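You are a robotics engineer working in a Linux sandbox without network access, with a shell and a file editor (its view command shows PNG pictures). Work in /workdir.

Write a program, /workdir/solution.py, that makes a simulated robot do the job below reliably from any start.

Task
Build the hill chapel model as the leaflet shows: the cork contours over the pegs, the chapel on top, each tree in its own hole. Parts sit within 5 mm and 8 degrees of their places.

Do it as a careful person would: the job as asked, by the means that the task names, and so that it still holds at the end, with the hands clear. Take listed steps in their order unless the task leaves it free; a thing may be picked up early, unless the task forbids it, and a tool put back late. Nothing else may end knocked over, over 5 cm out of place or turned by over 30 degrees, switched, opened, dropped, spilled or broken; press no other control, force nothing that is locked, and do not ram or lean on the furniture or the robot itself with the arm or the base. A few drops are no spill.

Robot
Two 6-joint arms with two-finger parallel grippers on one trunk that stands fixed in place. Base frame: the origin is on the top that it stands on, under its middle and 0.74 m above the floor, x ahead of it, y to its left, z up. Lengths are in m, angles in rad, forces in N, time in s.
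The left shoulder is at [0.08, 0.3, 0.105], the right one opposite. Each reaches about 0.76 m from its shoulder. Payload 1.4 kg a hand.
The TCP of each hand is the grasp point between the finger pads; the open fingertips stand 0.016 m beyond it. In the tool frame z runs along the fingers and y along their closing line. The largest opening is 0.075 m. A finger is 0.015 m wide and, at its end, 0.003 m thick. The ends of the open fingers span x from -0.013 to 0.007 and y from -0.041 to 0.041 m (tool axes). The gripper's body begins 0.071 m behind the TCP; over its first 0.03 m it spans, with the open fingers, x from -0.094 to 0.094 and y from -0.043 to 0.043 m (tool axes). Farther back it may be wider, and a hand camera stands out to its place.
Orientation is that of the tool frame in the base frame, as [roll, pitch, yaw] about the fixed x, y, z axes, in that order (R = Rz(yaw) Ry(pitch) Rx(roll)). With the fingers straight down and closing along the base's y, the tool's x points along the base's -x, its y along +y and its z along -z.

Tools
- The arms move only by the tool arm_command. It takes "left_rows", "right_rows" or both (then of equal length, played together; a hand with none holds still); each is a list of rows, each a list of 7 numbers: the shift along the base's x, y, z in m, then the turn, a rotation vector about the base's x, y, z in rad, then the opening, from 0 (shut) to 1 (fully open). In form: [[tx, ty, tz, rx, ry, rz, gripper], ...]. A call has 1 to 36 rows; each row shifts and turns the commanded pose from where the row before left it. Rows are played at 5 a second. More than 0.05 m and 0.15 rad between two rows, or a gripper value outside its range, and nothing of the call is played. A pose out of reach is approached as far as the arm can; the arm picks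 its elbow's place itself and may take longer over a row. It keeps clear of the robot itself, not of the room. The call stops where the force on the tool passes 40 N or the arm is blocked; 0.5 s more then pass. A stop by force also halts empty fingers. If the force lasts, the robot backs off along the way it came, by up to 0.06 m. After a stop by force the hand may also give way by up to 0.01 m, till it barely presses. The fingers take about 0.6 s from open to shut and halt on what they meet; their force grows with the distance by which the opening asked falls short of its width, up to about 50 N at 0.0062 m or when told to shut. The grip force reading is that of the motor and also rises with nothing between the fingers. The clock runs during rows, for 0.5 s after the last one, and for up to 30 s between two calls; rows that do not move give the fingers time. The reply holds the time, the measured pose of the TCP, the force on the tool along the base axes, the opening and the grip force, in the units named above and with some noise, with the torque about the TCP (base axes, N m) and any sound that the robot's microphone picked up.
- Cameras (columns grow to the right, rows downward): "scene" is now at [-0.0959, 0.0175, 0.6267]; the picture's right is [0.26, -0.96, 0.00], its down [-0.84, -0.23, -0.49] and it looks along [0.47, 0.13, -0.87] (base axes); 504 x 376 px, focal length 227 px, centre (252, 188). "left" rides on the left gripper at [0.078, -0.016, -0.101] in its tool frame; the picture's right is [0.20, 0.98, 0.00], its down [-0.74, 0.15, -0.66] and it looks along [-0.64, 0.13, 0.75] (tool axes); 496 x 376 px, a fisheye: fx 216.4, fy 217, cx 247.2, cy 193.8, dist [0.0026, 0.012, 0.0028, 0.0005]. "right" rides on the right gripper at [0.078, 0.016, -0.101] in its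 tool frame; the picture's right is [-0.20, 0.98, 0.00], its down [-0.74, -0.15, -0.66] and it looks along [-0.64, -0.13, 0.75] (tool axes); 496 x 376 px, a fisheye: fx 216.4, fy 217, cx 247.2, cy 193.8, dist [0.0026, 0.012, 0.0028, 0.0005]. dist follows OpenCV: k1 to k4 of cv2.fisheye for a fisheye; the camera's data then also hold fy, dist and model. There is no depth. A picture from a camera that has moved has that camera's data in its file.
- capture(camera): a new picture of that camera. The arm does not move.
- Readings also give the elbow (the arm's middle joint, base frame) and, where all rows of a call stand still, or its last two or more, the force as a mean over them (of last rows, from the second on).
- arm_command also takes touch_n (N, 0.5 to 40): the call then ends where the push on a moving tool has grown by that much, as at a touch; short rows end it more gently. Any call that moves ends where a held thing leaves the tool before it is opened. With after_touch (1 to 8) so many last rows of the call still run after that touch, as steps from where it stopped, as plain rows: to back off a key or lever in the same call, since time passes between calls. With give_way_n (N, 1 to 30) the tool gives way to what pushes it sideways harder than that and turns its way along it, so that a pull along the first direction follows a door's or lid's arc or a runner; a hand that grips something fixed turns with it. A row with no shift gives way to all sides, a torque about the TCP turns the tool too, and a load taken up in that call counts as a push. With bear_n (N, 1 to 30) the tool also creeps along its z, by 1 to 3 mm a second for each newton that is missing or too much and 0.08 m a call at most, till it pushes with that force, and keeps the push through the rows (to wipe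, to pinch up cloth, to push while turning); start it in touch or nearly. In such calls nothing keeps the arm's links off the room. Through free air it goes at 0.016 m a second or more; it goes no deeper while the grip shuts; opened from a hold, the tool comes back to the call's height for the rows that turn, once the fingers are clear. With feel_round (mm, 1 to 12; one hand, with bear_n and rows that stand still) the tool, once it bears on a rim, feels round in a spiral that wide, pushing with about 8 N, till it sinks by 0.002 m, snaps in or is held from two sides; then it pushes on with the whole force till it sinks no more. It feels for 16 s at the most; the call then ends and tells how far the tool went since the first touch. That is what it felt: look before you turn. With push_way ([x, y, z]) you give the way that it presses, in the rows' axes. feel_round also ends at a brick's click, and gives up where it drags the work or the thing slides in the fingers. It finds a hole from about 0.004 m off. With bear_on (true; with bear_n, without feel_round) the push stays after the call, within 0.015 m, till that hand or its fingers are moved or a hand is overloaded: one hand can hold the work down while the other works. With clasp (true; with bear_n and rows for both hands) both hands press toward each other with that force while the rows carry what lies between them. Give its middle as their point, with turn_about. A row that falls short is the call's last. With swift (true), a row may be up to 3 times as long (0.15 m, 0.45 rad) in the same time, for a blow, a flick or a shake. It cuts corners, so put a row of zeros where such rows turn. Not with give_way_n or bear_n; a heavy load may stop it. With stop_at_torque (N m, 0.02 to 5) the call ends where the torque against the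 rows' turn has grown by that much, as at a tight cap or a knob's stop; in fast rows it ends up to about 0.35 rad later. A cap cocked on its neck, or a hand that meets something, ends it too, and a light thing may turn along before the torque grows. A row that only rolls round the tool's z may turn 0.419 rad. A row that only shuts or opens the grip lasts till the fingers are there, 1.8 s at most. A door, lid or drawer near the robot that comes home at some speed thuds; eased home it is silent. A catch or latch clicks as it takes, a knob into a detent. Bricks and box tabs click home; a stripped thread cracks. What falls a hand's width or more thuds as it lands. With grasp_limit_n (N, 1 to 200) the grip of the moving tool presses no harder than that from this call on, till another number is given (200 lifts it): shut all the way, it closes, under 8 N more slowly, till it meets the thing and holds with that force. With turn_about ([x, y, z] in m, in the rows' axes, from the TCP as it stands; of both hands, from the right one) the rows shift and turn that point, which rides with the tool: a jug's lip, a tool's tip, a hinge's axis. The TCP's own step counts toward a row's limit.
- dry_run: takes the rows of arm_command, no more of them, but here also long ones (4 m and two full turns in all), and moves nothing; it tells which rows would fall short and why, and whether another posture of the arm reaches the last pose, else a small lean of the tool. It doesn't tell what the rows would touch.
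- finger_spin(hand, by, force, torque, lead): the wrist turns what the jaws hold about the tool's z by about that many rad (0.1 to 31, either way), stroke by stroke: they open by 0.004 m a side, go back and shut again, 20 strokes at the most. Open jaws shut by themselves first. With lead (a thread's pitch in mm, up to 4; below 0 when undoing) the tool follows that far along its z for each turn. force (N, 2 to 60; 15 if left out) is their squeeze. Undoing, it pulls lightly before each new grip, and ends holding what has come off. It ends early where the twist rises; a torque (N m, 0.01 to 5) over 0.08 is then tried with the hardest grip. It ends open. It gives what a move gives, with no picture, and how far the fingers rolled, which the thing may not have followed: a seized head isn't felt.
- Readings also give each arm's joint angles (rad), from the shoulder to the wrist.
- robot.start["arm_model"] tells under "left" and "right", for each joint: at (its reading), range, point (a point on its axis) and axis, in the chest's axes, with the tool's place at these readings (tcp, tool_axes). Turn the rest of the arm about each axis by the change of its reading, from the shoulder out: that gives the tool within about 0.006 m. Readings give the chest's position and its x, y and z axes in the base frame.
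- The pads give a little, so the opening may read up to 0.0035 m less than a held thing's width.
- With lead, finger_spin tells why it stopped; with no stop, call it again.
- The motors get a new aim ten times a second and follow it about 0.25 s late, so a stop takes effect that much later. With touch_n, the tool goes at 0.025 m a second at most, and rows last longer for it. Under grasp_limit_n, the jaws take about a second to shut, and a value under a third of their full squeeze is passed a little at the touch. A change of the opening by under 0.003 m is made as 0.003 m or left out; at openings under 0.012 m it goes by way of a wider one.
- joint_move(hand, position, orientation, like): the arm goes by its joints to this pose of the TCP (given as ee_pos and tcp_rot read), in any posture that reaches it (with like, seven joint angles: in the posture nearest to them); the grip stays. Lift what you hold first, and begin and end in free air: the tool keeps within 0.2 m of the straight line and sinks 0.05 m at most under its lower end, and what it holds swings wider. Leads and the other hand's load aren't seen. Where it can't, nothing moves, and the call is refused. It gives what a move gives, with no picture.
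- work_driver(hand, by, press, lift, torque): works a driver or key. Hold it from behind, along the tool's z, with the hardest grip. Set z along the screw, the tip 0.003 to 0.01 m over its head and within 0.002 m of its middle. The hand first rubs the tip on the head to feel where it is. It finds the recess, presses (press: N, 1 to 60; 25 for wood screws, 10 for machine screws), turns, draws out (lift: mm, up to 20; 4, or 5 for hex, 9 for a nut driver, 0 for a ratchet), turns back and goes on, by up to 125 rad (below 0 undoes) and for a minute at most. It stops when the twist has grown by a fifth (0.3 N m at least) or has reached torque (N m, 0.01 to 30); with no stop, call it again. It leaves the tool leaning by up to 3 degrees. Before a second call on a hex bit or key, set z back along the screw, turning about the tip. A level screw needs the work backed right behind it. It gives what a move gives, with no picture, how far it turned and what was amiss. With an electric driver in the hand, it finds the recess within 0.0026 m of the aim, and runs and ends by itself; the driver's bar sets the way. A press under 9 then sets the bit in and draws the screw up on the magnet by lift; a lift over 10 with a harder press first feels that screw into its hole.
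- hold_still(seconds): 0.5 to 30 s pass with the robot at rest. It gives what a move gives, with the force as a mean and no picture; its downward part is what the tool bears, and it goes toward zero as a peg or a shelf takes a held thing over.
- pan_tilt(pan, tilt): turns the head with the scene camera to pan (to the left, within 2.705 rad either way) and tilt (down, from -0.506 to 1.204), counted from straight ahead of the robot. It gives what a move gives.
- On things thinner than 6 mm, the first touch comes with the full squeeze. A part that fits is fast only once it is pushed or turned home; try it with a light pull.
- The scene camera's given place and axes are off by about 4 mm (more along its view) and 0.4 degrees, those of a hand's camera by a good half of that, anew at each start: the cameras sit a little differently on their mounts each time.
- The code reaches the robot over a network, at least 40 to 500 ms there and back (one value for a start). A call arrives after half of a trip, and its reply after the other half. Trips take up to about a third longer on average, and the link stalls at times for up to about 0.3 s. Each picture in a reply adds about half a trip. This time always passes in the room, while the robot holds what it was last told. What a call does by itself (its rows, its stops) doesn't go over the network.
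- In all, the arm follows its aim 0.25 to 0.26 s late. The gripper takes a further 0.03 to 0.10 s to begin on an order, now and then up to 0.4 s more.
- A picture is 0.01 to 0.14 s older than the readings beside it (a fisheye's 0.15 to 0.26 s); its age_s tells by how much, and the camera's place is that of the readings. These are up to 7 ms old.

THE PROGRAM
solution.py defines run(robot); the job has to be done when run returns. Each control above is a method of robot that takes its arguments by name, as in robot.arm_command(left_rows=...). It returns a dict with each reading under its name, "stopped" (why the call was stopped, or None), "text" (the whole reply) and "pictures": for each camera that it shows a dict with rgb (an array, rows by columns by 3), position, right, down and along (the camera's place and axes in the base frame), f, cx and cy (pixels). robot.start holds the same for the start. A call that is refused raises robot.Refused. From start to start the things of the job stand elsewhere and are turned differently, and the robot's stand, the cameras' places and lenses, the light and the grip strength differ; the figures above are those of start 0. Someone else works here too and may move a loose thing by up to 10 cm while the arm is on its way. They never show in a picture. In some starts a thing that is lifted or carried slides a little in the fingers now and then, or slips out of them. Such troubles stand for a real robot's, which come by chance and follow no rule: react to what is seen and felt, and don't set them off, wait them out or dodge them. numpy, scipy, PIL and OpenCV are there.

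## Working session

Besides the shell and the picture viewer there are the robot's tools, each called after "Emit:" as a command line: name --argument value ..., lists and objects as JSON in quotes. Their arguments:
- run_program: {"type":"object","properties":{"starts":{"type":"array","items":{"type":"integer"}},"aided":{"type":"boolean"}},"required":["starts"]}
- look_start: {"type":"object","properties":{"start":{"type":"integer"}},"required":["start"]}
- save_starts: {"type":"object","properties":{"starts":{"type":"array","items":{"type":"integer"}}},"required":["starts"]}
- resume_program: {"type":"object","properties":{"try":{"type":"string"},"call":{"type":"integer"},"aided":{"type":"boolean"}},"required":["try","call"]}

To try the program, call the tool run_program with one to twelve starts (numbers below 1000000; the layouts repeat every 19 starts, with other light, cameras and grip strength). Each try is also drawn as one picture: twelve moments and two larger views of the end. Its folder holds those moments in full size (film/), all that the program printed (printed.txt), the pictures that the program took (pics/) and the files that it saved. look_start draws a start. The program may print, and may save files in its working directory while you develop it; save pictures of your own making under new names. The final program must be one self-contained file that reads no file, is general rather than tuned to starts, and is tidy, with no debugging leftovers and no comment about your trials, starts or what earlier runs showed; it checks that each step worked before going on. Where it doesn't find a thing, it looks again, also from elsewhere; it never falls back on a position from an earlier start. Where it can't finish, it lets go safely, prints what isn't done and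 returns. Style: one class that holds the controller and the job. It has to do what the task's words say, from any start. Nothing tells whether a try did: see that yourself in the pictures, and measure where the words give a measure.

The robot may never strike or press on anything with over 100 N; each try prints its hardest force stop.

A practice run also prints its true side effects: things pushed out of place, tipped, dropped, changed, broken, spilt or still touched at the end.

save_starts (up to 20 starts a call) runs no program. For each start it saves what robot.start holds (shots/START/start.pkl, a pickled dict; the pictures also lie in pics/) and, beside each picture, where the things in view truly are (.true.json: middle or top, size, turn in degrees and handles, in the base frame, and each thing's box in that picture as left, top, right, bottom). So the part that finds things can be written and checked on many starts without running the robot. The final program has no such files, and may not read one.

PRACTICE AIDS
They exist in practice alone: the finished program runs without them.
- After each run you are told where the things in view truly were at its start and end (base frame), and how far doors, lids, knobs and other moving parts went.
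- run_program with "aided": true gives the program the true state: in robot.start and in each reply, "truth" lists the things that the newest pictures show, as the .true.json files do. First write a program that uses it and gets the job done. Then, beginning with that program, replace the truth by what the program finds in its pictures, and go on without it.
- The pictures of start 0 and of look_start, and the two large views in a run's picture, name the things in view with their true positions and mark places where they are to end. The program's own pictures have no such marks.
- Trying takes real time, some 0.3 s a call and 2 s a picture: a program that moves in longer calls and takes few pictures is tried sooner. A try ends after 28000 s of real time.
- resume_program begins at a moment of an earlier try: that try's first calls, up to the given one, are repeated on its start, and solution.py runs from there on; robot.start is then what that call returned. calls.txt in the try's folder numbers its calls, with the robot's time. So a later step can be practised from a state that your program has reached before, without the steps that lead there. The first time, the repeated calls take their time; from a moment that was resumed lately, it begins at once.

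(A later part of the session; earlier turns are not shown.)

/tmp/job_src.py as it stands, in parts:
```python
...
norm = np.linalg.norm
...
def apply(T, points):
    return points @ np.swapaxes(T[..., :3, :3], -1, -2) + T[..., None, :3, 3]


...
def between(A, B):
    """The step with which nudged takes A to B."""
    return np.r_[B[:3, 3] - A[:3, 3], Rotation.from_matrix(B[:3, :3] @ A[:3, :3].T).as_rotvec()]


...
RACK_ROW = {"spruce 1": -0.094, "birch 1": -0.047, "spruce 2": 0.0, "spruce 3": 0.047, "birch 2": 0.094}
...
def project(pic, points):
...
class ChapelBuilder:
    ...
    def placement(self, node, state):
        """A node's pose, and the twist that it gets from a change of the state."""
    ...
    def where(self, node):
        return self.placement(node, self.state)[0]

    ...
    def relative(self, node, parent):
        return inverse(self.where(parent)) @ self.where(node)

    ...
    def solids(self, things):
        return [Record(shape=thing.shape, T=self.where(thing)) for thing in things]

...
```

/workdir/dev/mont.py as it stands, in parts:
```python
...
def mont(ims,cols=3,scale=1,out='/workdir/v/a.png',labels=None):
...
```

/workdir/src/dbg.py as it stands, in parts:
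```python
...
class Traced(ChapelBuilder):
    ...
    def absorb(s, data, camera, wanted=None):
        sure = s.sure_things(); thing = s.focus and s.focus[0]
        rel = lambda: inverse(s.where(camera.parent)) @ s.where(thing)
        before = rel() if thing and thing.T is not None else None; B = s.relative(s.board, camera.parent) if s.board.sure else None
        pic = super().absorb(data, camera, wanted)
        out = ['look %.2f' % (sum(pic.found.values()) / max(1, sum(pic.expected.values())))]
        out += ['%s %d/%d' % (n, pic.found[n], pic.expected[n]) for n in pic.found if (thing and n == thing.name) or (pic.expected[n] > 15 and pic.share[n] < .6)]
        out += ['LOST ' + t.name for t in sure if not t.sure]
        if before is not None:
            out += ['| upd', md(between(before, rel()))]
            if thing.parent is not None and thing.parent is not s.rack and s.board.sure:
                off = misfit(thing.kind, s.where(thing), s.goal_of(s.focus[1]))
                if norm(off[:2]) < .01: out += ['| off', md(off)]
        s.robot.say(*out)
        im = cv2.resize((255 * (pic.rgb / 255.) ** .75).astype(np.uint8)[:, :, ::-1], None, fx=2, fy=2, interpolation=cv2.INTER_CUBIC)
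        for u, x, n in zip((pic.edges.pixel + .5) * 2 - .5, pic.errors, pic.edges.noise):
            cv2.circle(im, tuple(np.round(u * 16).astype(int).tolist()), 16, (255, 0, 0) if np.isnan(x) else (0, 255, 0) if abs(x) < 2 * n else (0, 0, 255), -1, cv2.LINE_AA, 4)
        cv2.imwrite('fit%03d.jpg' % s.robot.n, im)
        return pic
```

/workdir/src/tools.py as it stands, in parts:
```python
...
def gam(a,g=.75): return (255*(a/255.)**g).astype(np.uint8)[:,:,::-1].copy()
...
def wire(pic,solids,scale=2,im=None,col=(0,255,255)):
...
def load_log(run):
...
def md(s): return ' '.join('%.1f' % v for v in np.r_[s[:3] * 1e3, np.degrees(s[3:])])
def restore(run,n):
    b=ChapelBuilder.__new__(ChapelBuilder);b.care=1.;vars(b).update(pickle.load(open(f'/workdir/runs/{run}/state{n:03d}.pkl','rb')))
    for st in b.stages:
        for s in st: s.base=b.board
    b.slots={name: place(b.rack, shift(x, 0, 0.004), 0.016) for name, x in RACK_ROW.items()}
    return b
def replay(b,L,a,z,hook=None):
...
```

View /workdir/v/c47.png

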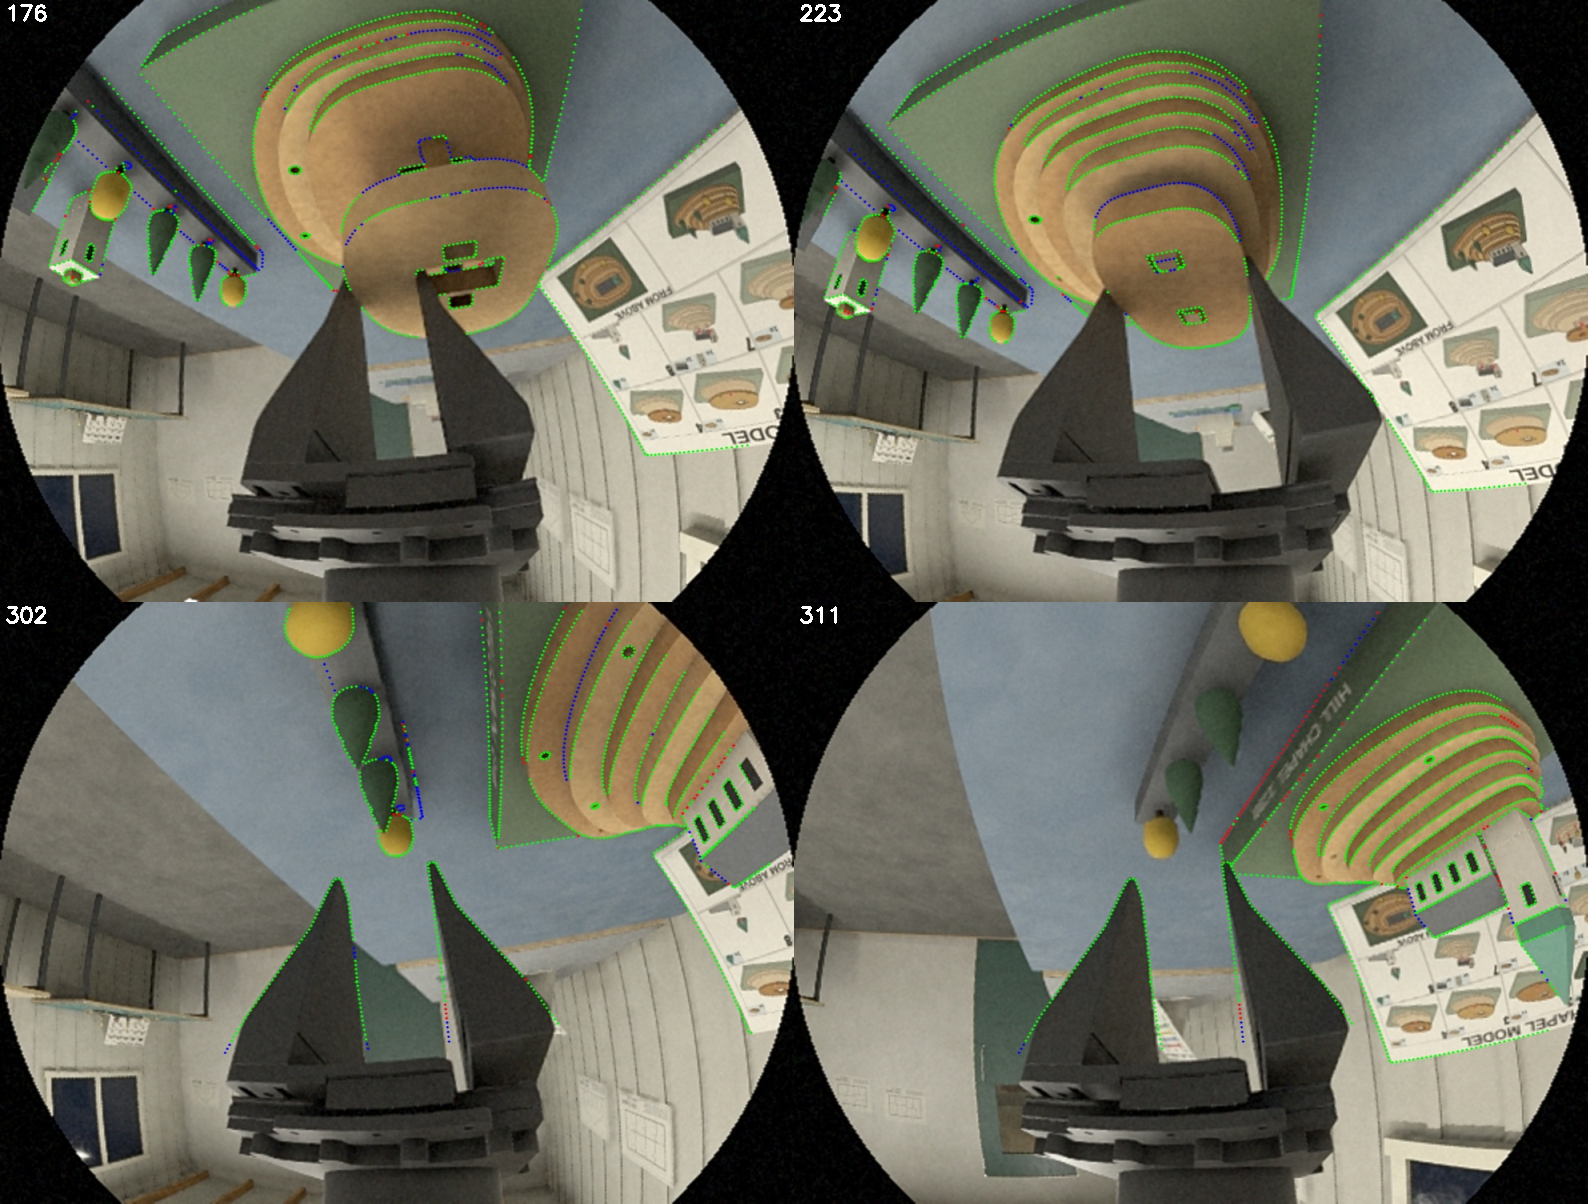

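```bash
cd /workdir/src; cat tools.py; ls ../runs/026_start153 | grep state | tr '\n' ' '; sed -n 1,30p ../runs/026_start153/log.txt | cut -c1-200; grep -h 'search rack' ../runs/02[3-6]*/log.txt | awk '$1<10' | cut -c1-80 | sort -k5 -n | head -60; grep -c 'LOST rack' ../runs/02[3-6]*/log.txt | grep -v ':0'
```

```text
import sys,pickle,json,glob,time,os
sys.path.insert(0,'/workdir/dev')
from mont import mont
PARTS=sorted(glob.glob('/workdir/src/[a-f]_*.py'))
def source(): return ''.join(open(p).read() for p in PARTS)
open('/tmp/job_src.py','w').write(source())
exec(compile(source(),'/tmp/job_src.py','exec'))
np.set_printoptions(precision=4,suppress=True,linewidth=170)
def gam(a,g=.75): return (255*(a/255.)**g).astype(np.uint8)[:,:,::-1].copy()
def short(n): return n.replace('model ','').replace(' cork contour','').replace('chapel ','').replace('hill ','')
def truth_of(i):
    t={}
    for f in sorted(glob.glob(f'/workdir/shots/{i}/**/*.true.json',recursive=True)):
        j=json.load(open(f));j=j['things'] if isinstance(j,dict) else j
        for x in j: t[(x['name'],tuple(x['centre']))]=x
    return list(t.values())
def true_poses(th):
    out={};trees=[]
    for t in th:
        n=short(t['name'])
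        if n not in SHAPES: continue
        T=spin(Z,np.radians(t['yaw']));m=SHAPES[n].middle*[1,1,0] if n!='leaflet' else np.zeros(3)
        T[:3,3]=np.r_[t['centre'][:2],t['foot_top_z'][0]]-T[:3,:3]@m
        if n in('spruce','birch'): trees.append((t['centre'][0],n,T))
        else: out[n]=T
    trees.sort(key=lambda a:a[0])
    if len(trees)>=4 and [t[1] for t in trees[:4]]==['spruce','birch','spruce','spruce']:
        d=trees[3][2][:3,3]-trees[0][2][:3,3];R=shift(*trees[2][2][:2,3])@spin(Z,np.arctan2(d[1],d[0]));out['rack']=R
        for n,x in RACK_ROW.items(): out[n]=R@shift(x,0,.004)
    return out
def yaw_of(T): return np.degrees(np.arctan2(T[1,0],T[0,0]))
def err(name,T,U):
    f=360/FOLDS.get(name.split()[0],1);m=SHAPES[name.split()[0]].middle[None]
    return np.r_[(apply(T,m)-apply(U,m))[0]*1e3,(yaw_of(T)-yaw_of(U)+f/2)%f-f/2]
def draw(pic,scale=2):
    im=cv2.resize(gam(pic.rgb),None,fx=scale,fy=scale,interpolation=cv2.INTER_CUBIC)
    for u,x,n in zip((pic.edges.pixel+.5)*scale-.5,pic.errors,pic.edges.noise):
        cv2.circle(im,tuple(np.round(u*16).astype(int)),8*scale//1,(255,0,0) if np.isnan(x) else (0,255,0) if abs(x)<2*n else (0,0,255),-1,cv2.LINE_AA,4)
    return im
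def wire(pic,solids,scale=2,im=None,col=(0,255,255)):
    if im is None: im=cv2.resize(gam(pic.rgb),None,fx=scale,fy=scale,interpolation=cv2.INTER_CUBIC)
    for s in solids:
        for p in s.shape.pieces:
          for q in (p,*p.holes):
            P=along(apply(s.T,q.starts),apply(s.T,q.ends),np.full(len(q.starts),12))[0];u=project(pic,P).reshape(-1,12,2)
            for l in u:
                if in_frame(pic,l).any() and abs(l).max()<2000: cv2.polylines(im,[np.round(((l+.5)*scale-.5)*16).astype(np.int32)],False,col,1,cv2.LINE_AA,4)
    return im
def start_of(i): return pickle.load(open(f'/workdir/shots/{i}/start.pkl','rb'))
def load_log(run):
    d=glob.glob(f'/workdir/runs/{run}*')[0];L=pickle.load(open(d+'/log.pkl','rb'))
    files=sorted([f for f in glob.glob(d+'/pics/*.png') if not os.path.basename(f).startswith('000_')],key=lambda f:int(os.path.basename(f).split('_')[0]))
    for n,(name,kw,r) in enumerate(L):
        for cam,p in r['pictures'].items():
            f=f'{d}/pics/000_{cam}.png' if n==0 else files.pop(0)
            assert f.endswith(cam+'.png'),(f,cam,n)
            p['rgb']=cv2.imread(f)[:,:,::-1].copy()
    return L
def all_truth(L):
    t={}
    for _,_,r in L:
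        for x in r.get('truth',[]): t[(x['name'],tuple(x['centre']))]=x
    return list(t.values())
def replay_survey(run,known=None):
    L=load_log(run);b=ChapelBuilder(Record(start=L[0][2]));U=true_poses(all_truth(L));pics=[]
    for n,T in U.items():
        if known is None or n in known: b.put_node(b.things[n],None,T,FLAT*np.repeat([.002,.02],3))
    for name,kw,r in L[1:]:
        if name=='capture':
            c=kw['camera'];cam=b.scene if c=='scene' else [a for a in b.arms if a.name==c][0].camera
            pics.append(b.absorb(r['pictures'][c],cam))
        else: b.read(r)
    return b,U,pics
def md(s): return ' '.join('%.1f' % v for v in np.r_[s[:3] * 1e3, np.degrees(s[3:])])
def restore(run,n):
    b=ChapelBuilder.__new__(ChapelBuilder);b.care=1.;vars(b).update(pickle.load(open(f'/workdir/runs/{run}/state{n:03d}.pkl','rb')))
    for st in b.stages:
        for s in st: s.base=b.board
    b.slots={name: place(b.rack, shift(x, 0, 0.004), 0.016) for name, x in RACK_ROW.items()}
    return b
def replay(b,L,a,z,hook=None):
    for n in range(a+1,z+1):
        name,kw,r=L[n]
        if name=='capture':
            c=kw['camera'];cam=b.scene if c=='scene' else [a for a in b.arms if a.name==c][0].camera
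            if c!='scene' and cam.parent.held: b.loosen(cam.parent.held,SLIDE)
            if c!='scene': b.note_motion(cam.parent,given_pose(r['pictures'][c])@inverse(cam.T))
            pic=b.absorb(r['pictures'][c],cam)
            if hook: hook(n,pic,r)
        else: b.read(r)
state009.pkl state018.pkl state034.pkl state051.pkl state075.pkl state086.pkl state101.pkl state110.pkl state125.pkl state135.pkl state151.pkl state165.pkl state174.pkl state190.pkl state199.pkl state215.pkl state227.pkl state236.pkl state251.pkl state253.pkl state264.pkl state276.pkl state278.pkl state287.pkl state300.pkl state307.pkl state311.pkl state315.pkl state319.pkl state323.pkl state327.pkl state331.pkl state335.pkl state339.pkl state343.pkl state347.pkl state351.pkl state355.pkl state359.pkl state363.pkl state367.pkl state371.pkl state375.pkl state379.pkl state383.pkl state387.pkl state391.pkl state395.pkl state399.pkl state403.pkl state407.pkl state411.pkl state415.pkl state419.pkl state423.pkl state427.pkl state431.pkl state443.pkl state475.pkl state486.pkl state497.pkl state499.pkl state508.pkl state540.pkl state549.pkl state562.pkl state564.pkl state578.pkl   0     0 survey
  3     6   search baseboard 435.7 -60.1 0.0 0.0 0.0 3.5  [1 1 0 0 0 1] 1s
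  3     6   search leaflet 558.3 239.7 0.0 0.0 0.0 -19.6  [1 1 0 0 0 1] 1s
  3     6   search largest 725.6 -47.6 0.0 0.0 0.0 -4.7  [1 1 0 0 0 1] 1s
  3     6   search large 186.8 -5.1 0.0 0.0 0.0 -12.6  [1 1 0 0 0 1] 1s
  3     6   search medium 169.1 -190.6 0.0 0.0 0.0 1.4  [1 1 0 0 0 1] 1s
  3     6   search small 729.4 -227.2 0.0 0.0 0.0 3.0  [1 1 0 0 0 1] 1s
  3     6   search smallest 221.3 -307.3 0.0 0.0 0.0 1.7  [1 1 0 0 0 1] 1s
  3     6   search rack 451.4 -230.2 0.0 0.0 0.0 0.3  [1 1 0 0 0 1] 2s
  3     6   look 0.95
  4    19   travel right True [28.4 28.2 50.  81.8 -0.   0. ] err [-1.8 -2.8 -5.6 -0.5  6.3  3.3]
  5    19   look 0.95
  6    22   travel right True [  0.8  15.6  76.5  76.5  16.4 -53.9] err [  3.3  11.1  -8.    7.4 -13.4   7.4]
  7    22   look 0.93
  8    27   travel right True [ 18.   15.2  77.1  76.  -15.6  49.7] err [-3.2 -0.2  9.  -2.9  8.6 -5.8]
  9    27   look 0.96
  9    27   search tower 435.0 -301.1 0.0 0.0 0.0 -4.0  [1 1 0 0 0 1] 2s
  9    27   search spire 613.7 -223.6 0.0 0.0 0.0 1.2  [1 1 0 0 0 1] 2s
  9    27   search nave 352.8 -297.5 0.0 0.0 0.0 7.4  [1 1 0 0 0 1] 3s
  9    27 survey -> None
  9    27 mount largest largest at (0.000, 0.000)
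  9    27   plan small right at [-6.4 25.7 16.9] z [ 0.8  0.  -0.6] hard 2.0 spot [415.   94.7]
  9    27   approach right small
 10    54     travel right True [ 9.3 56.5 44.1 30.1 -4.8  2.1] err [ 3.   3.7 -5.3 13.4 -1.5  1.8]
 11    54     look 0.98 small 224/235 | upd -5.2 -5.5 -3.9 0.4 -0.4 -0.3
 11    54   reach_in right small
 12    57     glide -0.5 -0.5 -0.9 -0.2 0.4 0.1 F [-7.  0. -1.] open 35.0
 13    57     look 0.95 small 216/219 | upd 0.3 -0.4 -0.5 0.1 -0.0 -0.1
 13    57     settle 0.4 -0.3 -0.2 -0.2 0.4 0.1 => 0.4 -0.3 -0.2 -0.2 0.4 0.1 n 0 F 0
 14    59     glide -0.1 0.2 -1.0 -0.1 0.3 -0.0 F [7. 2. 1.] open 35.0
  3     6   search rack 443.4 -234.2 0.0 0.0 0.0 -0.2  [1 1 0 0 0 1] 2s
  3     6   search rack 449.7 -235.2 0.0 0.0 0.0 0.3  [1 1 0 0 0 1] 2s
  3     6   search rack 449.7 -235.3 0.0 0.0 0.0 0.3  [1 1 0 0 0 1] 2s
  3     6   search rack 450.1 -233.9 0.0 0.0 0.0 -0.1  [1 1 0 0 0 1] 2s
  3     6   search rack 451.4 -230.2 0.0 0.0 0.0 0.3  [1 1 0 0 0 1] 2s
  3     6   search rack 454.0 -236.4 0.0 0.0 0.0 0.1  [1 1 0 0 0 1] 2s
  3     6   search rack 460.8 -234.7 0.0 0.0 0.0 -0.1  [1 1 0 0 0 1] 2s
  3     6   search rack 467.0 154.2 0.0 0.0 0.0 45.2  [1 1 0 0 0 1] 3s
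  3     6   search rack 474.2 145.5 0.0 0.0 0.0 44.5  [1 1 0 0 0 1] 2s
  3     6   search rack 474.4 155.3 0.0 0.0 0.0 44.9  [1 1 0 0 0 1] 3s
  3     6   search rack 475.9 153.7 0.0 0.0 0.0 45.0  [1 1 0 0 0 1] 2s
  3     6   search rack 478.4 142.2 0.0 0.0 0.0 45.0  [1 1 0 0 0 1] 2s
  3     6   search rack 479.1 151.7 0.0 0.0 0.0 44.6  [1 1 0 0 0 1] 3s
  3     6   search rack 480.6 153.9 0.0 0.0 0.0 45.5  [1 1 0 0 0 1] 2s
  3     6   search rack 480.7 158.5 0.0 0.0 0.0 45.5  [1 1 0 0 0 1] 2s
  3     6   search rack 480.9 148.0 0.0 0.0 0.0 44.7  [1 1 0 0 0 1] 2s
  3     6   search rack 480.9 161.5 0.0 0.0 0.0 45.2  [1 1 0 0 0 1] 2s
  3     6   search rack 481.5 153.2 0.0 0.0 0.0 45.2  [1 1 0 0 0 1] 2s
  3     6   search rack 482.4 161.1 0.0 0.0 0.0 45.2  [1 1 0 0 0 1] 2s
  3     6   search rack 482.8 157.1 0.0 0.0 0.0 45.2  [1 1 0 0 0 1] 2s
  3     6   search rack 483.3 147.8 0.0 0.0 0.0 45.1  [1 1 0 0 0 1] 2s
  3     6   search rack 483.4 147.6 0.0 0.0 0.0 45.4  [1 1 0 0 0 1] 2s
  3     6   search rack 483.5 153.2 0.0 0.0 0.0 45.5  [1 1 0 0 0 1] 3s
  3     6   search rack 484.2 151.2 0.0 0.0 0.0 45.3  [1 1 0 0 0 1] 2s
  3     6   search rack 485.0 155.3 0.0 0.0 0.0 44.8  [1 1 0 0 0 1] 3s
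  3     6   search rack 486.0 146.7 0.0 0.0 0.0 45.5  [1 1 0 0 0 1] 2s
  3     6   search rack 486.3 151.2 0.0 0.0 0.0 44.8  [1 1 0 0 0 1] 2s
  3     6   search rack 486.4 158.9 0.0 0.0 0.0 45.3  [1 1 0 0 0 1] 3s
  3     6   search rack 486.8 148.7 0.0 0.0 0.0 44.7  [1 1 0 0 0 1] 3s
  3     6   search rack 487.0 157.4 0.0 0.0 0.0 45.4  [1 1 0 0 0 1] 2s
  3     6   search rack 487.2 155.1 0.0 0.0 0.0 45.0  [1 1 0 0 0 1] 3s
  3     6   search rack 488.0 147.7 0.0 0.0 0.0 44.6  [1 1 0 0 0 1] 2s
  3     6   search rack 488.6 150.8 0.0 0.0 0.0 45.2  [1 1 0 0 0 1] 3s
  3     6   search rack 489.4 153.6 0.0 0.0 0.0 45.2  [1 1 0 0 0 1] 2s
  3     6   search rack 489.4 155.1 0.0 0.0 0.0 45.1  [1 1 0 0 0 1] 2s
  3     6   search rack 490.4 156.0 0.0 0.0 0.0 45.5  [1 1 0 0 0 1] 3s
  3     6   search rack 490.5 153.8 0.0 0.0 0.0 45.0  [1 1 0 0 0 1] 2s
  3     6   search rack 490.5 156.9 0.0 0.0 0.0 44.8  [1 1 0 0 0 1] 2s
  3     6   search rack 491.0 156.5 0.0 0.0 0.0 45.3  [1 1 0 0 0 1] 2s
  3     7   search rack 491.2 151.7 0.0 0.0 0.0 44.8  [1 1 0 0 0 1] 2s
  3     6   search rack 491.5 153.9 0.0 0.0 0.0 44.8  [1 1 0 0 0 1] 3s
  3     6   search rack 491.8 149.9 0.0 0.0 0.0 45.2  [1 1 0 0 0 1] 3s
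  3     6   search rack 491.8 156.1 0.0 0.0 0.0 45.1  [1 1 0 0 0 1] 2s
  3     6   search rack 492.8 160.9 0.0 0.0 0.0 45.2  [1 1 0 0 0 1] 2s
  3     6   search rack 493.4 154.1 0.0 0.0 0.0 44.8  [1 1 0 0 0 1] 2s
  3     6   search rack 494.6 149.6 0.0 0.0 0.0 45.1  [1 1 0 0 0 1] 2s
  3     6   search rack 497.1 158.9 0.0 0.0 0.0 45.1  [1 1 0 0 0 1] 2s
  3     6   search rack 503.6 155.3 0.0 0.0 0.0 45.2  [1 1 0 0 0 1] 2s
../runs/023_start106/log.txt:1
../runs/024_start115/log.txt:1
../runs/026_start153/log.txt:36
```

```bash
cd /workdir/src; export OMP_NUM_THREADS=1; cat > t66.py <<'EOF'
from tools import *
run='026_start153';L=load_log(run)
ims=[]
for a,z in ((174,176),(300,302),(307,311)):
    b=restore(run,a)
    if not b.rack.sure: b.rack.sure=True
    out=[]
    replay(b,L,a,z,lambda n,pic,r:out.append(pic))
    pic=out[-1]
    print(z,md(between(np.eye(4),b.where(b.rack))),md(between(np.eye(4),b.where(b.board))),pic.found.get('rack'),pic.expected.get('rack'))
    for n in RACK_ROW: print(n,md(between(b.slots[n].T,b.relative(b.things[n],b.rack))))
    im=wire(pic,b.solids([b.rack]),4)
    raw=cv2.resize(gam(pic.rgb),None,fx=4,fy=4,interpolation=cv2.INTER_CUBIC)
    c=project(pic,apply(b.where(b.rack),np.array([[.05,0,.02]])))[0]*4
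    x,y=int(np.clip(c[0]-330,0,1984-660)),int(np.clip(c[1]-330,0,1504-660))
    ims+=[raw[y:y+660,x:x+660],im[y:y+660,x:x+660]]
mont(ims[::2]+ims[1::2],3,.8,'/workdir/v/c48.png')
EOF
python3 t66.py
```

```text
176 451.1 -225.9 0.0 0.0 0.0 0.6 435.0 -60.6 0.0 0.0 0.0 3.7 55.09509017698422 155.11071527161693
spruce 1 -0.3 -4.9 -0.3 -0.3 -0.1 -0.0
birch 1 -0.2 -5.3 0.1 -0.7 -0.4 0.0
spruce 2 -0.4 -4.8 -0.1 -0.0 -0.1 -0.0
spruce 3 -0.4 -5.0 -0.1 0.0 0.1 0.0
birch 2 -0.2 -5.4 -0.3 0.4 0.7 0.0
302 451.3 -226.1 0.0 0.0 0.0 0.5 435.4 -61.1 0.0 0.0 0.0 3.7 17.11479515966518 61.92716620504577
spruce 1 -0.2 -5.1 -0.3 -0.4 -0.2 -0.0
birch 1 -0.1 -5.2 0.0 -0.4 -0.2 0.0
spruce 2 -0.2 -5.0 -0.2 0.1 0.1 0.0
spruce 3 -0.3 -5.1 -0.2 0.1 0.2 -0.0
birch 2 0.0 -5.6 -0.0 -0.2 0.0 0.0
311 451.4 -226.2 0.0 0.0 0.0 0.5 435.7 -61.1 0.0 0.0 0.0 3.6 None None
spruce 1 -0.2 -5.1 -0.3 -0.4 -0.2 -0.0
birch 1 -0.1 -5.2 0.0 -0.4 -0.2 -0.0
spruce 2 -0.2 -5.0 -0.2 0.1 0.0 0.0
spruce 3 -0.2 -5.2 -0.2 0.2 0.3 0.0
birch 2 0.1 -5.6 -0.1 -0.2 -0.0 -0.0
```

View /workdir/v/c48.png

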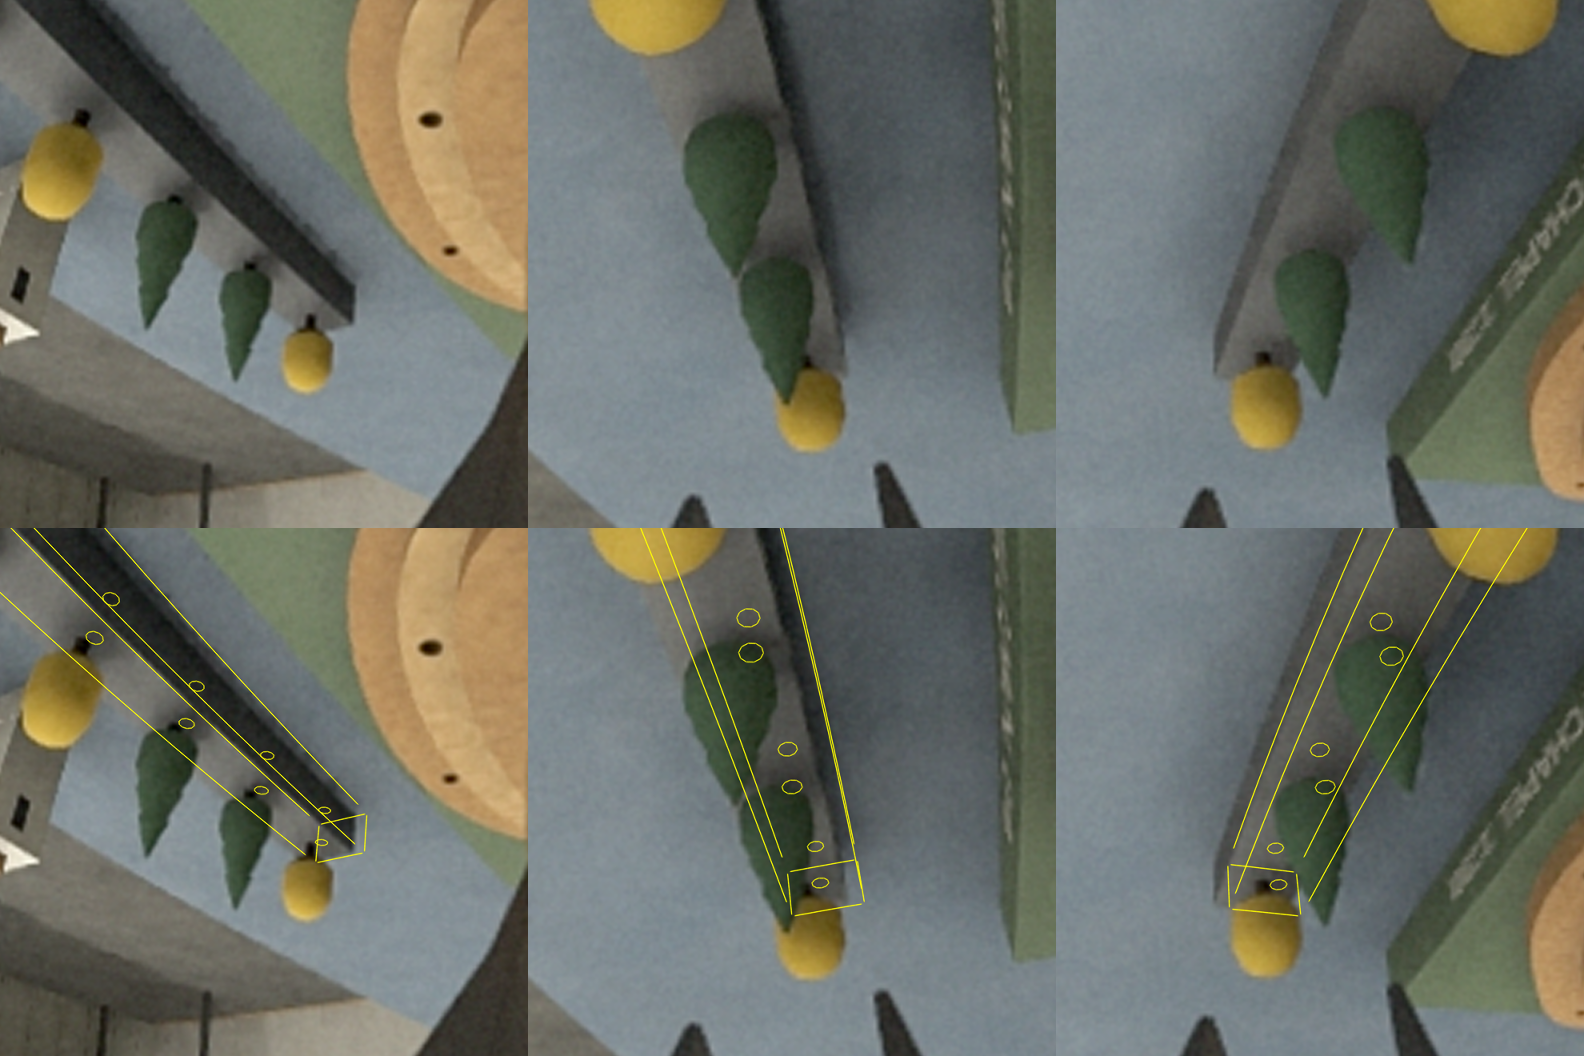

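```bash
cd /workdir/src; export OMP_NUM_THREADS=1; cat > t67.py <<'EOF'
from tools import *
import re
for d in sorted(glob.glob(f'/workdir/runs/{sys.argv[1]}*')):
    run=os.path.basename(d);ns=sorted(int(re.findall(r'\d+',os.path.basename(f))[0]) for f in glob.glob(d+'/state*.pkl'))
    worst=0;R0=None;drift=0
    for n in ns:
        b=restore(run,n)
        offs=[norm(between(b.slots[k].T,b.relative(b.things[k],b.rack))[:2])*1e3 for k in RACK_ROW if b.things[k].parent is b.rack]
        R=b.where(b.rack)
        if R0 is None: R0=R
        if sys.argv[2:] and n<200: print(n,md(between(np.eye(4),R)),np.round(offs,1))
        worst=max([worst]+offs)
    print(run,'%.1f'%worst,end=' | ')
EOF
python3 t67.py 026_start153 v; echo; python3 t67.py 026; python3 t67.py 025;  python3 t67.py 024; python3 t67.py 023
```

```text
9 451.1 -230.3 0.0 0.0 0.0 0.2 [0.3 0.1 0.1 0.1 0.1]
18 451.1 -230.1 0.0 0.0 0.0 0.2 [0.3 0.1 0.2 0.1 0.1]
34 451.0 -230.3 0.0 0.0 0.0 0.3 [0.3 0.1 0.2 0.1 0.2]
51 450.9 -230.3 0.0 0.0 0.0 0.3 [0.3 0.1 0.2 0.1 0.2]
75 450.8 -230.4 0.0 0.0 0.0 0.3 [0.3 0.1 0.1 0.1 0.2]
86 451.0 -230.4 0.0 0.0 0.0 0.3 [0.3 0.1 0.1 0.2 0.2]
101 451.0 -230.4 0.0 0.0 0.0 0.3 [0.3 0.1 0.1 0.2 0.2]
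110 451.0 -230.5 0.0 0.0 0.0 0.3 [0.2 0.1 0.2 0.2 0.2]
125 451.0 -230.6 0.0 0.0 0.0 0.3 [0.3 0.2 0.1 0.2 0.2]
135 451.0 -230.6 0.0 0.0 0.0 0.3 [0.2 0.2 0.1 0.2 0.2]
151 450.9 -225.7 0.0 0.0 0.0 0.4 [4.6 4.6 4.5 4.8 4.8]
165 451.0 -225.6 0.0 0.0 0.0 0.4 [4.9 5.2 4.8 5.  5.4]
174 451.2 -225.9 0.0 0.0 0.0 0.6 [4.9 5.3 4.8 5.  5.4]
190 451.0 -225.8 0.0 0.0 0.0 0.6 [5.  5.2 4.9 5.1 5.6]
199 450.9 -225.8 0.0 0.0 0.0 0.6 [5.1 5.3 4.9 5.1 5.4]
026_start153 5.6 | 
026_start133 0.4 | 026_start135 0.4 | 026_start136 0.3 | 026_start137 0.4 | 026_start138 2.8 | 026_start139 0.3 | 026_start140 0.4 | 026_start141 0.4 | 026_start142 0.3 | 026_start143 0.3 | 026_start147 0.3 | 026_start153 5.6 | 025_start115 7.2 | 025_start123 0.3 | 025_start124 0.3 | 025_start125 0.4 | 025_start126 0.3 | 025_start127 0.3 | 025_start128 0.4 | 025_start129 0.4 | 025_start130 0.4 | 025_start131 0.4 | 025_start132 0.4 | 025_start134 1.3 | 024_start112 0.4 | 024_start113 1.7 | 024_start114 0.3 | 024_start115 5.9 | 024_start116 0.4 | 024_start117 0.3 | 024_start118 0.4 | 024_start119 0.5 | 024_start120 0.4 | 024_start121 0.4 | 024_start122 1.7 | 024_start99 0.3 | 023_start100 0.4 | 023_start101 0.3 | 023_start102 0.4 | 023_start103 1.4 | 023_start104 0.4 | 023_start105 0.3 | 023_start106 0.4 | 023_start107 0.3 | 023_start108 0.3 | 023_start109 0.4 | 023_start110 0.3 | 023_start111 0.3 | 
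```

```bash
cd /workdir/src; export OMP_NUM_THREADS=1; awk '$1>=135 && $1<=152' ../runs/026_start153/log.txt | cut -c1-200; cat > t68.py <<'EOF'
from tools import *
run,a,z=sys.argv[1],int(sys.argv[2]),int(sys.argv[3]);L=load_log(run)
b=restore(run,a)
fit=b.fit
def spy(data,camera,things,spread):
    r=fit(data,camera,things,spread)
    print('   fit',' '.join('%s %d/%d'%(n,r.pic.found[n],r.pic.expected[n]) for n in r.pic.found if r.pic.expected[n]>10), '| rack',md(between(np.eye(4),b.placement(b.rack,r.state)[0])))
    return r
b.fit=spy
replay(b,L,a,z,lambda n,pic,r:print(n,md(between(np.eye(4),b.where(b.rack))),[round(norm(between(b.slots[k].T,b.relative(b.things[k],b.rack))[:2])*1e3,1) for k in RACK_ROW if b.things[k].parent is b.rack]))
EOF
python3 t68.py 026_start153 135 141
```

```text
135   323       look 0.91 medium 262/272 | upd 0.0 -0.5 -0.7 0.1 0.0 -0.3
135   323     lower right
136   326       glide 1.4 0.3 1.1 0.1 0.1 -0.1 F [ 1. -1.  0.] open 24.4
137   326       look 0.91 medium 250/272 | upd -0.0 -0.0 0.1 0.0 0.0 0.0
139   330       settle 1.0 -0.1 5.0 -0.1 0.1 -0.3 => 0.4 -0.5 -0.3 -0.7 0.9 -0.3 n 2 F [-0.  1. -2.]
140   331       settle 0.4 -0.5 2.7 -0.7 0.9 -0.3 => 0.6 0.5 2.0 -0.6 0.9 -0.3 n 1 F [-2. -2.  0.]
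142   334     glide -0.4 -0.5 0.2 -0.2 0.0 0.2 F [-1. -0. -2.] open 33.4
142   334   plan medium right at [ -3.4 -36.8  19.1] z [ 0.3  0.  -0.9] hard 0.7 spot None
142   334   approach right medium
143   339     travel right True [ 44.7  -6.3 119.6  48.    6.8 -19.1] err [-2.5  1.6 -5.9  0.8 -8.6  1.5]
144   339     look 0.89 medium 286/302 birch 2 1/18 | upd -1.0 0.6 0.6 0.1 0.0 0.4
144   339   reach_in right medium
145   342     glide 0.9 0.7 0.1 0.1 -0.1 0.2 F [ 1. -0.  2.] open 57.4
146   342     look 0.88 medium 315/319 rack 33/64 | upd -0.8 0.6 -0.2 -0.1 -0.1 -0.2
146   342     settle 0.7 0.4 -0.1 0.0 0.1 -0.1 => 0.7 0.4 -0.1 0.0 0.1 -0.1 n 0 F 0
147   344     glide 0.2 -0.6 0.2 -0.2 -0.0 0.1 F [-1. -1.  3.] open 57.2
147   344     settle 0.2 -0.6 0.2 -0.2 -0.0 0.1 => 0.2 -0.6 0.2 -0.2 -0.0 0.1 n 0 F [-1. -1.  3.]
147   344   pinch right medium
149   347   glide -2.2 0.2 -2.1 -0.2 -0.0 0.5 F [ 0.  0. -2.] open 40.6
149   347   put right medium at (0.000, 0.000)
149   347     carry right medium at (0.000, 0.000)
150   351       travel right True [29.  27.3 60.  75.3 -8.1 22.6] err [ 4.2 -5.5  1.9 -0.3  4.1 -4. ]
151   351       look 0.82 medium 282/320 rack 55/159 | upd -0.1 -0.3 -0.4 -0.1 0.2 0.2
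151   351     lower right
152   355       glide -1.0 1.0 -1.1 -0.1 0.1 0.2 F [0. 1. 1.] open 40.6
   fit baseboard 304/360 leaflet 12/12 largest 73/75 large 115/116 medium 250/272 rack 0/19 | rack 451.0 -230.6 0.0 0.0 0.0 0.3
   fit baseboard 304/360 leaflet 12/12 largest 73/75 large 115/116 medium 250/272 rack 30/30 | rack 451.6 -225.8 0.0 0.0 0.0 0.5
137 451.6 -225.8 0.0 0.0 0.0 0.5 [np.float64(0.2), np.float64(0.2), np.float64(0.1), np.float64(0.2), np.float64(0.2)]
```

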